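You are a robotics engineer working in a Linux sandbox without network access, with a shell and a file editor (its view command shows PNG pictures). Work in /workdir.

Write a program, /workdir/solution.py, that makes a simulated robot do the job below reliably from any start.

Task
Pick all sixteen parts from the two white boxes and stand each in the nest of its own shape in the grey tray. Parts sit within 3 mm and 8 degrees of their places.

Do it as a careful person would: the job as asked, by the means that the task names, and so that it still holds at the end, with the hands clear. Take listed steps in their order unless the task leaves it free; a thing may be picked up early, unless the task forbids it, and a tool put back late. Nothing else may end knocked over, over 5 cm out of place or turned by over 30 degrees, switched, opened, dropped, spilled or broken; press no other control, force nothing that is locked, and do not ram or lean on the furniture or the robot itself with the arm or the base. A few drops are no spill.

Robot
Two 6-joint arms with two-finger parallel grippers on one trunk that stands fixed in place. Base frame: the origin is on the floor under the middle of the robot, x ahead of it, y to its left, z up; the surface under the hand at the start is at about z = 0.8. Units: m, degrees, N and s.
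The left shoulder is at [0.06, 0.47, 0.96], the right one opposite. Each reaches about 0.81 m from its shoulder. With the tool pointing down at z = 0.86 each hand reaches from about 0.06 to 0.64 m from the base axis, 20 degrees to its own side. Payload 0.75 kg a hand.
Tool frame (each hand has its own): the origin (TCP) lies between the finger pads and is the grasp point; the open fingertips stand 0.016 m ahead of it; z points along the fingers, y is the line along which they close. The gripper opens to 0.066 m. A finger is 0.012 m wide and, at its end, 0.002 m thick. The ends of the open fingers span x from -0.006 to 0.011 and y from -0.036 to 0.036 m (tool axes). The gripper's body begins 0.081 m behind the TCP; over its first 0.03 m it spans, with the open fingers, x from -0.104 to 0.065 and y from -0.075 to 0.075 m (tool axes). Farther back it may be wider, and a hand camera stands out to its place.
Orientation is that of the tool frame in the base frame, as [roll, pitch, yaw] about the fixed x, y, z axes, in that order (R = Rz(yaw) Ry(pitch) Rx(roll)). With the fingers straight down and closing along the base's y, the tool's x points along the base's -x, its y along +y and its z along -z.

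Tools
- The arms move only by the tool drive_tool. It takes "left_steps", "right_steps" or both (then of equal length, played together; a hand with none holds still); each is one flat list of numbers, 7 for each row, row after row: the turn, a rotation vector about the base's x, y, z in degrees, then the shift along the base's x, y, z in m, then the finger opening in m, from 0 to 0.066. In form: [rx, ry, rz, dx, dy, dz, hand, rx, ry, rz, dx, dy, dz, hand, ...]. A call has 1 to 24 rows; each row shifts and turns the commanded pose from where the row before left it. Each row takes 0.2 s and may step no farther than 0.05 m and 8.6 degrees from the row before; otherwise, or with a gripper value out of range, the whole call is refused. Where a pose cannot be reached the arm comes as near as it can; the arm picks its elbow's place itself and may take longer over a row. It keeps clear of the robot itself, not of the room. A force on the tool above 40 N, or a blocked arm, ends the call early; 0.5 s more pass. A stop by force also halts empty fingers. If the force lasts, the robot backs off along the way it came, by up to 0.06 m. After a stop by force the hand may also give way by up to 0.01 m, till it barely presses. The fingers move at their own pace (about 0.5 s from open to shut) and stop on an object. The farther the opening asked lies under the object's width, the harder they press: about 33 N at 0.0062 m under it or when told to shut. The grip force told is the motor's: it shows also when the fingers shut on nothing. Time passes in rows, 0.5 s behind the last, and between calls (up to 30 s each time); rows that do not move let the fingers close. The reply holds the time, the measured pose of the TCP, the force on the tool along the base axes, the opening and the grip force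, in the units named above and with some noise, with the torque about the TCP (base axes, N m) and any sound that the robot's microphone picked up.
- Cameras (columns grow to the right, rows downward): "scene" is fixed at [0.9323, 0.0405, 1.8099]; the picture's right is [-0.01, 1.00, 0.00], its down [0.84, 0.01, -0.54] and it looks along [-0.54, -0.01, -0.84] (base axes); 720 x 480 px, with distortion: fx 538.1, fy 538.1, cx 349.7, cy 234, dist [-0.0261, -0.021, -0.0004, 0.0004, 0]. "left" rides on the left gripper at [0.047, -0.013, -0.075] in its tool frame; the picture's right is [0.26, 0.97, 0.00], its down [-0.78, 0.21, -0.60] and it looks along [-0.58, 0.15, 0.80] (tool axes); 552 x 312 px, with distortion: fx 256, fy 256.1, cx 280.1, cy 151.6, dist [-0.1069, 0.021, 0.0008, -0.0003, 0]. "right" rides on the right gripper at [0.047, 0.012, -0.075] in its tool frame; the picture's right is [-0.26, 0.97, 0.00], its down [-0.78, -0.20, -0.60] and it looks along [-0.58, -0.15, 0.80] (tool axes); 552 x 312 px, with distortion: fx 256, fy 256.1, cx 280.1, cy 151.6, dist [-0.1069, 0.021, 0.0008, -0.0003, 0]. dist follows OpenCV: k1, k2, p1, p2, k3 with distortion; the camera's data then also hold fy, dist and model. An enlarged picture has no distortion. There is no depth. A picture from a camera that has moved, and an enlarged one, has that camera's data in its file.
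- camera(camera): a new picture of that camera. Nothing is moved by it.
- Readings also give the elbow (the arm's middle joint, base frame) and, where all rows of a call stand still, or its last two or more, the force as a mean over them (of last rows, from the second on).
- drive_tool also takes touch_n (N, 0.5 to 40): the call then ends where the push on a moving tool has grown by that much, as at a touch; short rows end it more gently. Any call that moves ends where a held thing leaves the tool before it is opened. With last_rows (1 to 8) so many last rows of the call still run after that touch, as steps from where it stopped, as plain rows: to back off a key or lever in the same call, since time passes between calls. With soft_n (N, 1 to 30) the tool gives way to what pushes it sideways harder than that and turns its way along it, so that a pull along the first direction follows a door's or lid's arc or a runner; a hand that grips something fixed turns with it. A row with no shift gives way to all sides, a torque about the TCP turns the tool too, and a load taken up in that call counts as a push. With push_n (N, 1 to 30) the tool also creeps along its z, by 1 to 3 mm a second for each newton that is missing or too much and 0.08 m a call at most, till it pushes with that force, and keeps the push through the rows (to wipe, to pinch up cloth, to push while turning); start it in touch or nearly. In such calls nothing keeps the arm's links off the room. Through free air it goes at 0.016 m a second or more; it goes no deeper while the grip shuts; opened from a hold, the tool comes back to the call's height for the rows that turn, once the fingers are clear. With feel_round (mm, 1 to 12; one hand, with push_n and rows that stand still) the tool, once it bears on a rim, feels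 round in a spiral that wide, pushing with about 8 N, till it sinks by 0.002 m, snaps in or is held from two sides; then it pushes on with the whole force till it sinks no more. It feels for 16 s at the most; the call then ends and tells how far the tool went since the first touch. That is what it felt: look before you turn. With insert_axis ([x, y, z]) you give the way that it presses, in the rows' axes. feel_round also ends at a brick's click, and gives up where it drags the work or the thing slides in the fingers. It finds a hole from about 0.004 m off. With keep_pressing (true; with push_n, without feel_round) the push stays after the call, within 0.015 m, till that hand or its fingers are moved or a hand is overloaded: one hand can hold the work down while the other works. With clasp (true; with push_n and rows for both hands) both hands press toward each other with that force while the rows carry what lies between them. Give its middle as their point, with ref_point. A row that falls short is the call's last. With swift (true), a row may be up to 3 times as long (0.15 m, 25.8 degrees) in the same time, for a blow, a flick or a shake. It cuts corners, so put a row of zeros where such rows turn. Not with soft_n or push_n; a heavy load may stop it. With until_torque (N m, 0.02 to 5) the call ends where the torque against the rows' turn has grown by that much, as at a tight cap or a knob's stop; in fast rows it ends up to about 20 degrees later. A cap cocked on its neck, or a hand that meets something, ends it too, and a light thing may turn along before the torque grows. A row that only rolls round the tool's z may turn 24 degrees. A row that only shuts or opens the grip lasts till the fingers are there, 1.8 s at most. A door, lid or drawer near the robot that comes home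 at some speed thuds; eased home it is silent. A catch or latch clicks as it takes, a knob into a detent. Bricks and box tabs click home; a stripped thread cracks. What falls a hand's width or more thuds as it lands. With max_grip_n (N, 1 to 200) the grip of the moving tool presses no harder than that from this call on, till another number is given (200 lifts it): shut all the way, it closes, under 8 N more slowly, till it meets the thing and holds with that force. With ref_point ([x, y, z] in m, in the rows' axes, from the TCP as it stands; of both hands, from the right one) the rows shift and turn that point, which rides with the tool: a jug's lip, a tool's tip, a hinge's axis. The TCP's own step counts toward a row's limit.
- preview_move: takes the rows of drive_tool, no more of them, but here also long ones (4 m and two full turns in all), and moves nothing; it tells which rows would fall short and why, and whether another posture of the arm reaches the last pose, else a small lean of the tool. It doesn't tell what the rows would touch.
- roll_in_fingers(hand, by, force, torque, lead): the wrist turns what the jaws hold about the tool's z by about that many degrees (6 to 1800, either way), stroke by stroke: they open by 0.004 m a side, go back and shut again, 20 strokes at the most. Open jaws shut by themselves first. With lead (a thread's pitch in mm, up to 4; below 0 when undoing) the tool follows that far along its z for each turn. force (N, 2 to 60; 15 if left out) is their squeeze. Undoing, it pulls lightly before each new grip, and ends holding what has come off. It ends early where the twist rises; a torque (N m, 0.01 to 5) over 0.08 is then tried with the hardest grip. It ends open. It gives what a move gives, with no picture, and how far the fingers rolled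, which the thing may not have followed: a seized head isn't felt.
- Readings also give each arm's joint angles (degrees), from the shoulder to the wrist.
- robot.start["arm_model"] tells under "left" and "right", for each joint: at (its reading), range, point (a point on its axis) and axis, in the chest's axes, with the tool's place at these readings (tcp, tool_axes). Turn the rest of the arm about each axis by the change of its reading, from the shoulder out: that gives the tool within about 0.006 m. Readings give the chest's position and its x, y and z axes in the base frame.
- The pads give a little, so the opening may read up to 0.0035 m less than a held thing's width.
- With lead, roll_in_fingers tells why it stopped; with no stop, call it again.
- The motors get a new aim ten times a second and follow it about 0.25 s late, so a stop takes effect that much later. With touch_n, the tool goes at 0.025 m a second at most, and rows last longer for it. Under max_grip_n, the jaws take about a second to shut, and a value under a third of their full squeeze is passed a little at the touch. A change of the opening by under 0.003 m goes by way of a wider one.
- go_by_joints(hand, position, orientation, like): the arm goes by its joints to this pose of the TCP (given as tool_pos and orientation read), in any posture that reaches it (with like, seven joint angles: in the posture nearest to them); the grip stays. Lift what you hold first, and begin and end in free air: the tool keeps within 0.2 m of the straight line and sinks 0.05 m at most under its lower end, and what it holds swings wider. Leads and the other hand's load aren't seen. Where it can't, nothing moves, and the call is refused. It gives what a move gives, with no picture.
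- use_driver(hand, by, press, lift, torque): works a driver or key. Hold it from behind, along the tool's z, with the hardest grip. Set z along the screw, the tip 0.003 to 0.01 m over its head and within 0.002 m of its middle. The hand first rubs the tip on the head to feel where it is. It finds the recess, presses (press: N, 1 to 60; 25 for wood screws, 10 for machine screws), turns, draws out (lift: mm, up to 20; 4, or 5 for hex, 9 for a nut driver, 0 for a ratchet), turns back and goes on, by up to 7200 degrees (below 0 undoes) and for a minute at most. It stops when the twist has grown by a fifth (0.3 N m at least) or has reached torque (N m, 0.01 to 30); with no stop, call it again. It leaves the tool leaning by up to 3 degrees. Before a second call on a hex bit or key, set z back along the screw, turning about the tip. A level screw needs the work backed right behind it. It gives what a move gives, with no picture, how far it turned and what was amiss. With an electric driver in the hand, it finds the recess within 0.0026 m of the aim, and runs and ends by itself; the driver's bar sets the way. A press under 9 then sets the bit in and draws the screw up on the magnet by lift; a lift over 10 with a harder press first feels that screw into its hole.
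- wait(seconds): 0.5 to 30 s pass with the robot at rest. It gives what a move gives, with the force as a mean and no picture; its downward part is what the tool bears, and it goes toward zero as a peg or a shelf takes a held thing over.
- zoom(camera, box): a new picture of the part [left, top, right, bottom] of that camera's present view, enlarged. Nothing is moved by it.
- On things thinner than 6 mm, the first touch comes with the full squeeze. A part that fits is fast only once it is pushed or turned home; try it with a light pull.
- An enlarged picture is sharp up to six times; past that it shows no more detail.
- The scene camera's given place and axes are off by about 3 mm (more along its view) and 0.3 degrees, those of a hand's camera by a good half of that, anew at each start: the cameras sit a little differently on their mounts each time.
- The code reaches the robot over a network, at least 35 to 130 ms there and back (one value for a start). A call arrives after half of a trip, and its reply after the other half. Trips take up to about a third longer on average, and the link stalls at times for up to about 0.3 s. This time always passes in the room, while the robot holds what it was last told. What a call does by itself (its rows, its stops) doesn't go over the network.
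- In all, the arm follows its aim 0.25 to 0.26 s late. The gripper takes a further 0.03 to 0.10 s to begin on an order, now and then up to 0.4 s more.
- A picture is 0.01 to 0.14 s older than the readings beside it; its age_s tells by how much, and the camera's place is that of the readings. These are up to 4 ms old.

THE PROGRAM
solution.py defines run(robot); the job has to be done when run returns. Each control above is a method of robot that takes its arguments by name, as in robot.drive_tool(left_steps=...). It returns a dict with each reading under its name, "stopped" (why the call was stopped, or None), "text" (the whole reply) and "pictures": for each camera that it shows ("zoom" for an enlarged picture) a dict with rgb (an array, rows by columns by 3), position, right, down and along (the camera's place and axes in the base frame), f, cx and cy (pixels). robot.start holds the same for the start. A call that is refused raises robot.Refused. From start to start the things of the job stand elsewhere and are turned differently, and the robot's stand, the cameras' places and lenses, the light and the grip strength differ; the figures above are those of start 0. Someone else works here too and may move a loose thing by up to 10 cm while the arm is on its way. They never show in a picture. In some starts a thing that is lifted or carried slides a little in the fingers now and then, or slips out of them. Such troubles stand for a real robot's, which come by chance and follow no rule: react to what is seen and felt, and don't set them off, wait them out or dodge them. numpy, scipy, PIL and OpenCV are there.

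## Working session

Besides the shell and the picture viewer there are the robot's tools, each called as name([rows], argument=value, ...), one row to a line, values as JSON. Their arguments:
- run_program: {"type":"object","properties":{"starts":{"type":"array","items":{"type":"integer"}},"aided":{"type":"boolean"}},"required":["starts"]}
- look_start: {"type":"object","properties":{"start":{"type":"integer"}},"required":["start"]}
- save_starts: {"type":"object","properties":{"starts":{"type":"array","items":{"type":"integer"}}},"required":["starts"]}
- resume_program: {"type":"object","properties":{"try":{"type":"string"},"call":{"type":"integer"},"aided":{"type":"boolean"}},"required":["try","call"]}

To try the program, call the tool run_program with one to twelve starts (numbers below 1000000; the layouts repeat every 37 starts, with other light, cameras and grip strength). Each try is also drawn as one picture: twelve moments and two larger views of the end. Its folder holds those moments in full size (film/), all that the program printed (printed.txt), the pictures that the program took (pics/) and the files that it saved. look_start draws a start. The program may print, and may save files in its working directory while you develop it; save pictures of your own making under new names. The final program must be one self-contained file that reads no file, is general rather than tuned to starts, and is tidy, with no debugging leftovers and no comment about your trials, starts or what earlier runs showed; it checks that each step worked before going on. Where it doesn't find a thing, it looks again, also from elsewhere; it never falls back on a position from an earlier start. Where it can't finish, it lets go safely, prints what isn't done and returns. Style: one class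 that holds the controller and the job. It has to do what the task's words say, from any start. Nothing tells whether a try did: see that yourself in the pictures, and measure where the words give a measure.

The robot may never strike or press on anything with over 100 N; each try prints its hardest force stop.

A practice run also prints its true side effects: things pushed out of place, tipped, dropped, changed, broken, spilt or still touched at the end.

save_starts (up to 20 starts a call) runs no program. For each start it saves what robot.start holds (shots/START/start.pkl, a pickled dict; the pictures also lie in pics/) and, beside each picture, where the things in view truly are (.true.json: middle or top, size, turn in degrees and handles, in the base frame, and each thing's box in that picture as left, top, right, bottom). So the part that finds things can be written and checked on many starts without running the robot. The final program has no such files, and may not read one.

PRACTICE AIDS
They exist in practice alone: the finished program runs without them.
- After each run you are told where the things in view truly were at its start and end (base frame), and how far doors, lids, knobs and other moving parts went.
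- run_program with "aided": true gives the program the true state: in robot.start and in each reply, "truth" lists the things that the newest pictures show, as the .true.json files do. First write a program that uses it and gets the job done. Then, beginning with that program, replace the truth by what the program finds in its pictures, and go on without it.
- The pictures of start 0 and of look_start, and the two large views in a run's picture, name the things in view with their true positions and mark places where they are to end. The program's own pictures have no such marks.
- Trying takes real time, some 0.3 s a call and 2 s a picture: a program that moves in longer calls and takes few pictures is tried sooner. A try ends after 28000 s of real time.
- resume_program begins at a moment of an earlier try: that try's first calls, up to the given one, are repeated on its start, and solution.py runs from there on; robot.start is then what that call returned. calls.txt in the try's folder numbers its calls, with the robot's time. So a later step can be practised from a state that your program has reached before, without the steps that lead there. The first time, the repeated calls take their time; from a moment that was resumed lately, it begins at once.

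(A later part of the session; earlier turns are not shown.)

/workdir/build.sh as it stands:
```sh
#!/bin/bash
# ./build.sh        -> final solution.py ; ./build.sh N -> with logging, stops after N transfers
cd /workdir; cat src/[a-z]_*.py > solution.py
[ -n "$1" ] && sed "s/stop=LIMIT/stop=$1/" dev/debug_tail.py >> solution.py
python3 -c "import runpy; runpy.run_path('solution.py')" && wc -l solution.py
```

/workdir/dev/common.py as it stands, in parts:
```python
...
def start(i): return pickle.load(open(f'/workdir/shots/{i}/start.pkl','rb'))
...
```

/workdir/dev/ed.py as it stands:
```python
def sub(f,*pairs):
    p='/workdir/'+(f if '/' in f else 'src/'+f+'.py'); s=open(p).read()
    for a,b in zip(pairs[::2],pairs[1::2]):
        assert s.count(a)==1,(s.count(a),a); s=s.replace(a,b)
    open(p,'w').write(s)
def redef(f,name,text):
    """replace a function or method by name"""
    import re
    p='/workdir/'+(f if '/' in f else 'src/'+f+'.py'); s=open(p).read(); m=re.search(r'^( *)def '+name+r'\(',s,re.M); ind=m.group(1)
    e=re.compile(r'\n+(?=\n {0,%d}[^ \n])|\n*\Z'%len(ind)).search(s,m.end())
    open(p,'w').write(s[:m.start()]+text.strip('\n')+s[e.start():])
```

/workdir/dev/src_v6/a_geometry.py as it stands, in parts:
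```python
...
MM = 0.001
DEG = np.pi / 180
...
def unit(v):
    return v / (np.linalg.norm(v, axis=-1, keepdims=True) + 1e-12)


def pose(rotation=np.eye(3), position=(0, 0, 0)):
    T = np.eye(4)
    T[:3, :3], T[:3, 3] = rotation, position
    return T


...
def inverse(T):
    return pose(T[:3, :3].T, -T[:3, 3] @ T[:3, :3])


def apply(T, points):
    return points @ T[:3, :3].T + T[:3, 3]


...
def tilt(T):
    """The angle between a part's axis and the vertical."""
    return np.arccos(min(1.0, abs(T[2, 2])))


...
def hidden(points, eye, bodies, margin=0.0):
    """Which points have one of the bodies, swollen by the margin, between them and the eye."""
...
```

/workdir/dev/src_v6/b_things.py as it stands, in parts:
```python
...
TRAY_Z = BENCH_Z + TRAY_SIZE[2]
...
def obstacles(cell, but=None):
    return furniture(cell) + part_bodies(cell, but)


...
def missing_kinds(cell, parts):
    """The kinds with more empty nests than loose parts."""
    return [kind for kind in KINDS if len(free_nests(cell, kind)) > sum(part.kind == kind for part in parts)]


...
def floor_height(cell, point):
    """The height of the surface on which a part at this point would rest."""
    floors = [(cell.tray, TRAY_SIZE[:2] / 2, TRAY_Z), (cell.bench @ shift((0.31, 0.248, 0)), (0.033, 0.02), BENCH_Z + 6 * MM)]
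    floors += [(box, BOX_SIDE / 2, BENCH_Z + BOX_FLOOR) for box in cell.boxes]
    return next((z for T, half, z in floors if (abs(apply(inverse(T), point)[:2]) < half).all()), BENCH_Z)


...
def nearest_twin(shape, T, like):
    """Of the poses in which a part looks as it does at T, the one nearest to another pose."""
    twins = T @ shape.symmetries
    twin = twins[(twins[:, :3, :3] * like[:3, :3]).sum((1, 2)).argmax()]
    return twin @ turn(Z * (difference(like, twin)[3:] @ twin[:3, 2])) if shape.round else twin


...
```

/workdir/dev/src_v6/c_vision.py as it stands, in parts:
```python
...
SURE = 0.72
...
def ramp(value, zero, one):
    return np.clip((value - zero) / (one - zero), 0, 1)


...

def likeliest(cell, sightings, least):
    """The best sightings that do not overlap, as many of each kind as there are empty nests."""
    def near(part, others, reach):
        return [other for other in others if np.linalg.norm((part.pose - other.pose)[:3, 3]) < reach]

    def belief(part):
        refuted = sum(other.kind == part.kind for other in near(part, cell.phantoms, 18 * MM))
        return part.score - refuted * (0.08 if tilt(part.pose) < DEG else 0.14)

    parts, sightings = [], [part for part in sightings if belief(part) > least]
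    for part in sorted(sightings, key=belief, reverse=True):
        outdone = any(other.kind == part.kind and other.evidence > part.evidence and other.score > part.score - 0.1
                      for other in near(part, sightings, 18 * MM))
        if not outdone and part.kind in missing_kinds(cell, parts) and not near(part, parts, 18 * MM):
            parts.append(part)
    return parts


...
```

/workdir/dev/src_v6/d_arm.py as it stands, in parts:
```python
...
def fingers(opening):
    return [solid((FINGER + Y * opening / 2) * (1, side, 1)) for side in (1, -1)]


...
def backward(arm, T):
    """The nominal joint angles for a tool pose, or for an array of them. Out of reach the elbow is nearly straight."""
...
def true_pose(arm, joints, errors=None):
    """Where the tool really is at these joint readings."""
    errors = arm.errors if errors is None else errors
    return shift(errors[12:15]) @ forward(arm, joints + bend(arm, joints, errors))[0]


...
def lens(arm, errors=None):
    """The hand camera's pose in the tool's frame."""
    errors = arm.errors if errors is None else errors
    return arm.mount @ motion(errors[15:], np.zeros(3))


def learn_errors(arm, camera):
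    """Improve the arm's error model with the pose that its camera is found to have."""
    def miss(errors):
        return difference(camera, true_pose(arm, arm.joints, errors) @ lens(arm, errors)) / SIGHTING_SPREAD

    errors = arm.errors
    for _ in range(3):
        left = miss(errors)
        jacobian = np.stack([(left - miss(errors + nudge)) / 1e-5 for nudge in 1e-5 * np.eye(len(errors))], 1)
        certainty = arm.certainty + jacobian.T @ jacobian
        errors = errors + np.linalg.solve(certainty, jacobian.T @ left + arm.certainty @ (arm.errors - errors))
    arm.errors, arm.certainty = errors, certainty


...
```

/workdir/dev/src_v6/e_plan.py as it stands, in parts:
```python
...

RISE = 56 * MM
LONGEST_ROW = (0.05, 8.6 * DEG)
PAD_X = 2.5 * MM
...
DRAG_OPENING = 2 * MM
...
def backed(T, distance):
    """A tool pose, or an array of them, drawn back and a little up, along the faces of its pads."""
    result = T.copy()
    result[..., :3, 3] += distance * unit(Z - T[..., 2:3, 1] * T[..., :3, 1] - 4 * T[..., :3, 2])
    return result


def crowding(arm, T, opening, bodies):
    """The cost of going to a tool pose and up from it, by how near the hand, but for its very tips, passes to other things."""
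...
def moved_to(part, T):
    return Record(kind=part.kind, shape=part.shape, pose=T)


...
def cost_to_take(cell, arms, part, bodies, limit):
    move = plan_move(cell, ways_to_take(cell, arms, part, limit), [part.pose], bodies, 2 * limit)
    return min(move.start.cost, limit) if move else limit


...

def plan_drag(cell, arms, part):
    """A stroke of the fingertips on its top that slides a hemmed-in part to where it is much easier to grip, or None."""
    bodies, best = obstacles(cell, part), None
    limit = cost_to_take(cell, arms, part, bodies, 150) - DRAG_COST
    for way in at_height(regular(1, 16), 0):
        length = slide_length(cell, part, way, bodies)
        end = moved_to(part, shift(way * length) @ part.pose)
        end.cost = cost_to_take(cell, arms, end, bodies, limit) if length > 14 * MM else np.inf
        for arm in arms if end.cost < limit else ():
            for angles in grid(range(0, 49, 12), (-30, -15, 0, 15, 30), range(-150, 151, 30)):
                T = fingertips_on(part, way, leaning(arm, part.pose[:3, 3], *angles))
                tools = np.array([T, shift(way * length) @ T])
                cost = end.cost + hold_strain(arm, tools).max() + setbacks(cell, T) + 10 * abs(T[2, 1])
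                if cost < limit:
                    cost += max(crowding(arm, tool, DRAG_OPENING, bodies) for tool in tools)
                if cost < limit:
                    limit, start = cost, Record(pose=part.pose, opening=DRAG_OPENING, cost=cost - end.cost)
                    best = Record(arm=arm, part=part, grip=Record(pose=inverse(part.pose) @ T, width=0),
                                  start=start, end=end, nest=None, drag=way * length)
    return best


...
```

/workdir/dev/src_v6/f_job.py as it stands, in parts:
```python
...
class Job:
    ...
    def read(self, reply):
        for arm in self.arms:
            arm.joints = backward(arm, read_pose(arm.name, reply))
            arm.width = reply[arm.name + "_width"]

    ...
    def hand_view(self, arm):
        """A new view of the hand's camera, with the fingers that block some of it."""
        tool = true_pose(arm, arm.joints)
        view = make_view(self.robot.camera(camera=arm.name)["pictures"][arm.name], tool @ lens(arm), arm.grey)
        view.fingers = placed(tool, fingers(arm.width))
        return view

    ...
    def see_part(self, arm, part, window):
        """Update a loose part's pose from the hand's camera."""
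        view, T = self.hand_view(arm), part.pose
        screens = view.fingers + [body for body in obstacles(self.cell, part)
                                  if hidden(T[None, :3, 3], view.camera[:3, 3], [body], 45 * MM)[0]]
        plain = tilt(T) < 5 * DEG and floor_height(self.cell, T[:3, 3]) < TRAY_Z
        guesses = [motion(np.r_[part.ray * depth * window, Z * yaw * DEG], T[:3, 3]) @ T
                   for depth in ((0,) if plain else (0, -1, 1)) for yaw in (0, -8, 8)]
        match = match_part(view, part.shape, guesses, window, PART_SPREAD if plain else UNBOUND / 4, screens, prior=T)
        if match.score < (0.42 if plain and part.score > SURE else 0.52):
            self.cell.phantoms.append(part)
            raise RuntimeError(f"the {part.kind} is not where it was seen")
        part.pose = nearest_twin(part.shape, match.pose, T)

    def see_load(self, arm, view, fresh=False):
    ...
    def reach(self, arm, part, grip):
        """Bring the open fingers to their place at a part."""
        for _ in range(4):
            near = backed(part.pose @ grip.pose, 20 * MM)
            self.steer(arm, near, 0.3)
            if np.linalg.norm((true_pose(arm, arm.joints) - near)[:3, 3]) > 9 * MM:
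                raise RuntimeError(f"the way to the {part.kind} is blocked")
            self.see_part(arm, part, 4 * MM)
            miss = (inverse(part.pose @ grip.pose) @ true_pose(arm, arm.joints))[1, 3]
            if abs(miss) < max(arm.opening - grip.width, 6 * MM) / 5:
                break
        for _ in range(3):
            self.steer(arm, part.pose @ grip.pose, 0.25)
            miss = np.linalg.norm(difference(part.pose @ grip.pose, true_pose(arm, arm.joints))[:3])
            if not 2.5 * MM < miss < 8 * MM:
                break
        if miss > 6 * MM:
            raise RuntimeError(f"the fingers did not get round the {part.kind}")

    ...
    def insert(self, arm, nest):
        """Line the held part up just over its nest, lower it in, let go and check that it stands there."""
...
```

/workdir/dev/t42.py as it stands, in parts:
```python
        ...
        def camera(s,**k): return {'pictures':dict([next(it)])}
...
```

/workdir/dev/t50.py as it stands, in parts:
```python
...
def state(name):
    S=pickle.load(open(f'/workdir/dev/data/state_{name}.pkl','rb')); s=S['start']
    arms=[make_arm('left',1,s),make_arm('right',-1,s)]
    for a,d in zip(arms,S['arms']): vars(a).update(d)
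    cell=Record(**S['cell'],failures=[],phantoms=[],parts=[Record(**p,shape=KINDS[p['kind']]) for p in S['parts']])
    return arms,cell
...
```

```bash
cd /workdir && python3 - <<'EOF'
import glob,re
for f in sorted(glob.glob('runs/0[23]*/log.txt')+glob.glob('runs/01[69]*/log.txt')):
    L=open(f).read().split('\n')
    for i,l in enumerate(L):
        m=re.search(r'MOVE (\w+) (.*?) \[.*nest (\w+) w (\d+) cost ([\d.]+) ([\d.]+) lean (\[.*?\])',l)
        if m and float(m[5])>25 and m[4]!='0':
            res='ok'
            for x in L[i+1:]:
                if 'MOVE' in x or 'SURVEY' in x: break
                if 'FAIL' in x: res=x.split('FAIL')[1][:60]; break
            if 'not where it was seen' not in res: print(f[5:-8],l.split()[0],m[2],'nest',m[3],'w',m[4],m[5],m[7],res)
EOF
```

```text
016_start21 [92 round billet nest 5 w 30 25.83 [10, 15]  transfer the fingers did not get round the round billet 
016_start21 [116 round billet nest 5 w 30 31.95 [8, 15]  pick the fingers did not close on the round billet 
016_start21 [727 hex spacer nest 13 w 26 25.02 [37, 38] ok
016_start23 [405 clamp wedge nest None w 34 26.86 [31, 60] ok
016_start23 [439 feed cam nest None w 34 117.44 [60, 60]  transfer the fingers did not get round the feed cam 
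016_start23 [461 feed cam nest None w 34 129.99 [60, 60]  transfer the fingers did not get round the feed cam 
016_start23 [483 feed cam nest None w 34 142.17 [60, 60]  transfer the fingers did not get round the feed cam 
016_start23 [505 feed cam nest None w 34 153.72 [60, 60] ok
016_start23 [524 feed cam nest None w 34 155.34 [60, 60]  transfer the fingers did not get round the feed cam 
016_start23 [546 feed cam nest None w 34 165.97 [60, 60]  transfer the fingers did not get round the feed cam 
016_start23 [568 feed cam nest None w 34 179.20 [60, 60]  transfer the fingers did not get round the feed cam 
016_start23 [590 feed cam nest None w 34 191.43 [60, 60]  transfer the fingers did not get round the feed cam 
016_start23 [612 feed cam nest None w 34 201.93 [60, 60]  transfer the fingers did not get round the feed cam 
016_start25 [555 clamp wedge nest 14 w 32 42.81 [45, 45] ok
016_start26 [435 square block nest None w 32 49.97 [52, 52] ok
016_start3 [416 feed cam nest None w 25 38.16 [60, 60]  transfer the fingers did not get round the feed cam 
016_start3 [467 feed cam nest None w 25 50.04 [60, 60] ok
016_start30 [432 square block nest 6 w 26 49.06 [38, 37] ok
016_start30 [761 feed cam nest None w 34 111.25 [38, 38]  transfer the fingers did not get round the feed cam 
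016_start30 [853 feed cam nest None w 34 104.36 [38, 38]  transfer the fingers did not get round the feed cam 
019_start38 [467 square block nest None w 37 29.57 [45, 45] ok
019_start39 [487 hex spacer nest None w 36 50.19 [15, 15] ok
019_start58 [539 feed cam nest 15 w 34 27.63 [38, 38]  insert the feed cam is not seen standing in its nest 
019_start65 [174 hex spacer nest 2 w 26 26.86 [30, 60]  insert the hex spacer is not seen standing in its nest 
020_start95 [357 clamp wedge nest 14 w 35 30.02 [52, 53] ok
020_start95 [499 feed cam nest 15 w 34 27.87 [38, 38] ok
022_start10 [624 feed cam nest 11 w 34 26.63 [38, 38] ok
022_start13 [990 guide pin nest 1 w 18 29.18 [35, 53] ok
022_start15 [619 hex spacer nest 13 w 26 34.13 [37, 53]  see_load the hex spacer is not in the fingers 
022_start15 [760 hex spacer nest None w 26 26.17 [29, 60] ok
022_start15 [812 clamp wedge nest None w 34 120.80 [47, 52]  transfer the fingers did not get round the clamp wedge 
022_start15 [836 clamp wedge nest None w 34 132.47 [42, 60]  drive the right arm was stopped (stopped in row 3 (right ha
022_start15 [860 clamp wedge nest None w 34 145.48 [42, 60]  drive the right arm was stopped (stopped in row 6 (right ha
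022_start15 [910 clamp wedge nest None w 34 136.25 [52, 45]  drive the right arm was stopped (stopped in row 4 (right ha
022_start18 [626 square block nest 6 w 26 31.36 [60, 60]  insert the square block has turned too far in the fingers 
022_start18 [797 clamp wedge nest None w 34 131.59 [46, 60] ok
022_start18 [869 clamp wedge nest None w 36 26.89 [24, 24] ok
022_start18 [884 clamp wedge nest None w 26 28.12 [38, 60] ok
023_start34 [201 guide pin nest 1 w 18 29.26 [35, 60] ok
024_start122 [525 feed cam nest 15 w 34 27.59 [38, 37] ok
024_start132 [345 clamp wedge nest 14 w 35 29.90 [52, 52] ok
024_start132 [525 feed cam nest 15 w 34 28.09 [38, 38] ok
024_start138 [403 hex spacer nest 13 w 22 30.85 [38, 37] ok
024_start138 [491 pusher head nest 3 w 36 65.88 [30, 60]  transfer the fingers did not get round the pusher head 
024_start138 [521 pusher head nest 3 w 36 68.43 [38, 52]  transfer the way to the pusher head is blocked 
024_start141 [395 round billet nest 5 w 30 25.31 [34, 53]  drive the left arm was stopped (stopped in row 4 (left hand
030_start212 [367 hex spacer nest 13 w 22 30.84 [37, 38] ok
030_start212 [429 pusher head nest 3 w 36 56.10 [23, 68]  transfer the fingers did not get round the pusher head 
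030_start212 [456 pusher head nest 3 w 36 70.07 [38, 53]  transfer the fingers did not get round the pusher head 
030_start212 [484 pusher head nest 3 w 36 53.37 [23, 68] ok
030_start246 [449 square block nest None w 37 26.46 [38, 38] ok
030_start280 [372 clamp wedge nest 14 w 35 29.94 [53, 53] ok
030_start280 [499 feed cam nest 15 w 34 27.98 [38, 38] ok
031_start1000 [440 square block nest None w 37 30.44 [45, 45] ok
031_start1002 [576 feed cam nest None w 25 32.40 [60, 60] ok
031_start1004 [588 hex spacer nest None w 22 45.31 [52, 45] ok
031_start1005 [408 feed cam nest 15 w 25 28.37 [30, 30] ok
031_start1005 [440 hex spacer nest 13 w 26 35.32 [53, 38] ok
031_start1034 [546 hex spacer nest 13 w 26 25.87 [23, 22] ok
```

```bash
cd /workdir && grep -n "def hidden" -A16 src/a_geometry.py; cat > /tmp/e.py <<'EOF'
import sys; sys.path.insert(0,'/workdir/dev')
from ed import *
sub('d_arm','''def learn_errors(arm, camera):''','''def blind_share(arm, tool, opening, part):
    """How much of a part, from 0 to 1, the fingers hide from the hand's camera."""
    return hidden(apply(inverse(tool) @ part.pose, part.shape.skin), lens(arm)[:3, 3], fingers(opening)).mean()


def learn_errors(arm, camera):''')
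sub('e_plan','''def plan_drag(cell, arms, part):''','''def tipping_risk(part, way):
    """How likely, from 0 to 1, a part is to fall over when its top is drawn along a way."""
    skin = apply(part.pose, part.shape.skin)
    return ramp(np.ptp(skin @ way) / np.ptp(skin[:, 2]), 0.8, 0.55)


def plan_drag(cell, arms, part):''',
'''        end.cost = cost_to_take(cell, arms, end, bodies, limit) if length > 14 * MM else np.inf
''','''        end.cost = cost_to_take(cell, arms, end, bodies, limit) + 20 * tipping_risk(part, way) if length > 14 * MM else np.inf
''',
'''                    cost += max(crowding(arm, tool, DRAG_OPENING, bodies) for tool in tools)
''','''                    cost += max(crowding(arm, tool, DRAG_OPENING, bodies) for tool in tools)
                    cost += 60 * ramp(blind_share(arm, backed(T, LAST_LOOK), 0, part), 0.3, 0.7)
''',
'''RISE = 56 * MM
''','''RISE, LAST_LOOK = 56 * MM, 20 * MM  # how far from a part the hand stops to look at it
''')
sub('f_job','near = backed(part.pose @ grip.pose, 20 * MM)','near = backed(part.pose @ grip.pose, LAST_LOOK)',
'''            self.cell.phantoms.append(part)
            raise RuntimeError(f"the {part.kind} is not where it was seen")
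        part.pose = nearest_twin(part.shape, match.pose, T)
''','''            if blind_share(arm, true_pose(arm, arm.joints), arm.width, part) > 0.6:
                raise RuntimeError(f"the fingers hide the {part.kind}")
            cell.phantoms.append(moved_to(part, T))
            raise RuntimeError(f"the {part.kind} is not where it was seen")
        part.pose = nearest_twin(part.shape, match.pose, T)
        if match.score > SURE:
            cell.phantoms = [other for other in cell.phantoms if not (other.kind == part.kind and overlap(part, other))]
''',
'''        view, T = self.hand_view(arm), part.pose
        screens = view.fingers + [body for body in obstacles(self.cell, part)
''','''        cell, view, T = self.cell, self.hand_view(arm), part.pose
        screens = view.fingers + [body for body in obstacles(cell, part)
''','plain = tilt(T) < 5 * DEG and floor_height(self.cell, T[:3, 3]) < TRAY_Z','plain = tilt(T) < 5 * DEG and floor_height(cell, T[:3, 3]) < TRAY_Z')
sub('c_vision','''def likeliest(cell, sightings, least):
    """The best sightings that do not overlap, as many of each kind as there are empty nests."""
    def near(part, others, reach):
        return [other for other in others if np.linalg.norm((part.pose - other.pose)[:3, 3]) < reach]

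    def belief(part):
        refuted = sum(other.kind == part.kind for other in near(part, cell.phantoms, 18 * MM))
''','''def overlap(part, other):
    return np.linalg.norm((part.pose - other.pose)[:3, 3]) < 18 * MM


def likeliest(cell, sightings, least):
    """The best sightings that do not overlap, as many of each kind as there are empty nests."""
    def belief(part):
        refuted = sum(other.kind == part.kind and overlap(part, other) for other in cell.phantoms)
''','''                      for other in near(part, sightings, 18 * MM))
        if not outdone and part.kind in missing_kinds(cell, parts) and not near(part, parts, 18 * MM):''',
'''                      for other in sightings if overlap(part, other))
        if not outdone and part.kind in missing_kinds(cell, parts) and not any(overlap(part, other) for other in parts):''')
EOF
python3 /tmp/e.py; ./build.sh 90; cat > dev/t53.py <<'EOF'
from t50 import *
for n in sys.argv[1:]:
  arms,cell=state(n)
  for p in cell.parts[:1] if len(cell.parts)>3 else cell.parts:
    t=time.time(); m=plan_drag(cell,arms,p); c=cost_to_take(cell,arms,p,obstacles(cell,p),150)
    print(n,p.kind,round(c),m and (m.drag/MM,round(m.start.cost),round(m.end.cost),round(tipping_risk(p,unit(m.drag)),2),[blind_share(m.arm,backed(p.pose@m.grip.pose,d),0,p).round(2) for d in(RISE,LAST_LOOK)],backward(m.arm,p.pose@m.grip.pose)/DEG),round(time.time()-t))
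EOF
OMP_NUM_THREADS=1 python3 dev/t53.py 031_start1005_463 016_start23_461 016_start30_603 016_start21_772 | sed 's/np.float64//g;s/array//g'
```

```text
150:def hidden(points, eye, bodies, margin=0.0):
151-    """Which points have one of the bodies, swollen by the margin, between them and the eye."""
152-    result = np.zeros(len(points), bool)
153-    for body in bodies:
154-        start = (body.planes[:, :3] @ eye + body.planes[:, 3] - margin)[:, None]
155-        slope = body.planes[:, :3] @ (points - eye).T + 1e-12
156-        cut = -start / slope
157-        result |= np.where(slope < 0, cut, 0).max(0) < np.where(slope > 0, cut, 1).min(0, initial=1)
158-    return result
159-
160-
1921 solution.py
031_start1005_463 pusher head 37 (([-44.35,  18.37,   0.  ]), 12, 3, (0.0), [(0.0), (0.02)], ([ 20.99,  41.58,  73.67, -42.05,  51.54,  -2.71])) 4
016_start23_461 feed cam 150 (([-18.37, -44.35,   0.  ]), 32, 15, (0.23), [(0.0), (0.0)], ([ -6.9 ,  26.85, 102.76,  46.98,  20.53, -70.  ])) 8
016_start21_772 feed cam 6 None 0
```

```bash
cd /workdir && cat > /tmp/e.py <<'EOF'
import sys; sys.path.insert(0,'/workdir/dev')
from ed import *
sub('e_plan','''    skin = apply(part.pose, part.shape.skin)
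    return ramp(np.ptp(skin @ way) / np.ptp(skin[:, 2]), 0.8, 0.55)
''','''    skin = apply(part.pose, part.shape.skin)
    sides = ConvexHull((skin - skin.mean(0))[:, :2]).equations
    return ramp(np.ptp(skin[:, 2]) * (sides[:, :2] @ way[:2] / -sides[:, 2]).max(), 2.5, 3.7)
''')
EOF
python3 /tmp/e.py; ./build.sh 90; OMP_NUM_THREADS=1 python3 dev/t53.py 031_start1005_463 016_start23_461 016_start30_604 | sed 's/np.float64//g;s/array//g'; dev/S 030_start239 400 700 200; dev/S 030_start212 400 700 200;  dev/S 031_start1004 0 2000 160 | tail -22
```

```text
1922 solution.py
031_start1005_463 pusher head 37 (([-33.94,  33.94,   0.  ]), 12, 8, (0.01), [(0.0), (0.05)], ([ 20.63,  41.07,  74.63, -42.26,  50.99,  -2.63])) 4
016_start23_461 feed cam 150 (([-18.37, -44.35,   0.  ]), 32, 13, (0.13), [(0.0), (0.0)], ([ -6.9 ,  26.85, 102.76,  46.98,  20.53, -70.  ])) 8
016_start30_604 feed cam 51 None 1
[409 MOVE right pusher head [ 550.9 -310.2] nest None w 0 cost 2 3 lean [24, 24]
[421 FAIL see_part the pusher head is not where it was seen 41
[440 SURVEY filled 15 pushe 550,-285 t89 s95 MISSING []
[440 MOVE right pusher head [ 549.9 -284.9] nest 3 w 36 cost 23 22 lean [23, 67]
[468 FAIL insert the pusher head is not seen standing in its nest 
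[475 SURVEY filled 16 MISSING []
[406 MOVE left feed cam [392.9 -0.3] nest 15 w 34 cost 5 4 lean [23, 23]
[429 MOVE right pusher head [ 651.7 -281.3] nest 3 w 36 cost 56 21 lean [23, 68]
[436 FAIL transfer the fingers did not get round the pusher head 
[456 SURVEY filled 15 pushe 652,-281 t90 s80 MISSING []
[456 MOVE right pusher head [ 652.1 -281. ] nest 3 w 36 cost 70 12 lean [38, 53]
[465 FAIL transfer the fingers did not get round the pusher head 
[484 SURVEY filled 15 pushe 655,-283 t90 s88 MISSING []
[484 MOVE right pusher head [ 654.6 -283.2] nest 3 w 36 cost 53 21 lean [23, 68]
[532 SURVEY filled 16 MISSING []
[272 FAIL drive the right arm was stopped 8 the held thing left the tool
[291 SURVEY filled 8 feed 384,-461 t0 s94; clamp 496,-343 t0 s93; corne 483,402 t0 s92; round 378,82 t0 s84; guide 560,310 t0 s77; squar 685,-380 t89 s75; guide
[291 MOVE right round billet [378.3 81.7] nest 8 w 30 cost 3 2 lean [23, 23]
[317 MOVE left guide pin [466.1 268. ] nest 9 w 18 cost 6 3 lean [30, 30]
[343 MOVE left guide pin [559.7 310. ] nest None w 18 cost 1 0 lean [7, 8]
[358 MOVE right guide pin [389.3 1. ] nest 1 w 18 cost 0 0 lean [8, 7]
[366 FAIL drive the right arm was stopped 8 the held thing left the tool
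[385 SURVEY filled 10 feed 384,-461 t0 s93; clamp 496,-343 t0 s92; corne 483,402 t0 s92; guide 384,27 t88 s90; squar 685,-380 t90 s76; hex s 602,305 t0 s73 MISS
[385 MOVE right clamp wedge [ 496.3 -343. ] nest 14 w 26 cost 20 9 lean [38, 37]
[405 MOVE left corner stop [482.9 402.2] nest None w 30 cost 0 1 lean [8, 8]
[422 MOVE right corner stop [390.4 -28.5] nest 12 w 30 cost 1 2 lean [15, 15]
[447 MOVE left guide pin [383.8 27.1] nest 1 w 18 cost 19 15 lean [36, 52]
[480 MOVE left hex spacer [602.1 304.9] nest None w 22 cost 9 0 lean [8, 8]
[489 FAIL drive the left arm was stopped 7 the held thing left the tool
[508 SURVEY filled 13 hex s 597,279 t90 s111; feed 384,-461 t0 s93; squar 685,-380 t89 s76 MISSING []
[508 MOVE right feed cam [ 383.5 -460.7] nest None w 25 cost 5 0 lean [0, 0]
[523 MOVE left feed cam [389.9 -69.2] nest 15 w 25 cost 8 9 lean [37, 37]
[551 MOVE right square block [ 685.1 -379.8] nest None w 40 cost 21 3 lean [30, 30]
[569 MOVE right square block [ 570.2 -378.4] nest 7 w 26 cost 13 11 lean [46, 45]
[588 MOVE left hex spacer [596.6 278.6] nest None w 22 cost 45 9 lean [52, 45]
[607 MOVE right hex spacer [390.6 0.2] nest 13 w 22 cost 3 4 lean [23, 22]
[641 SURVEY filled 16 MISSING []
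```

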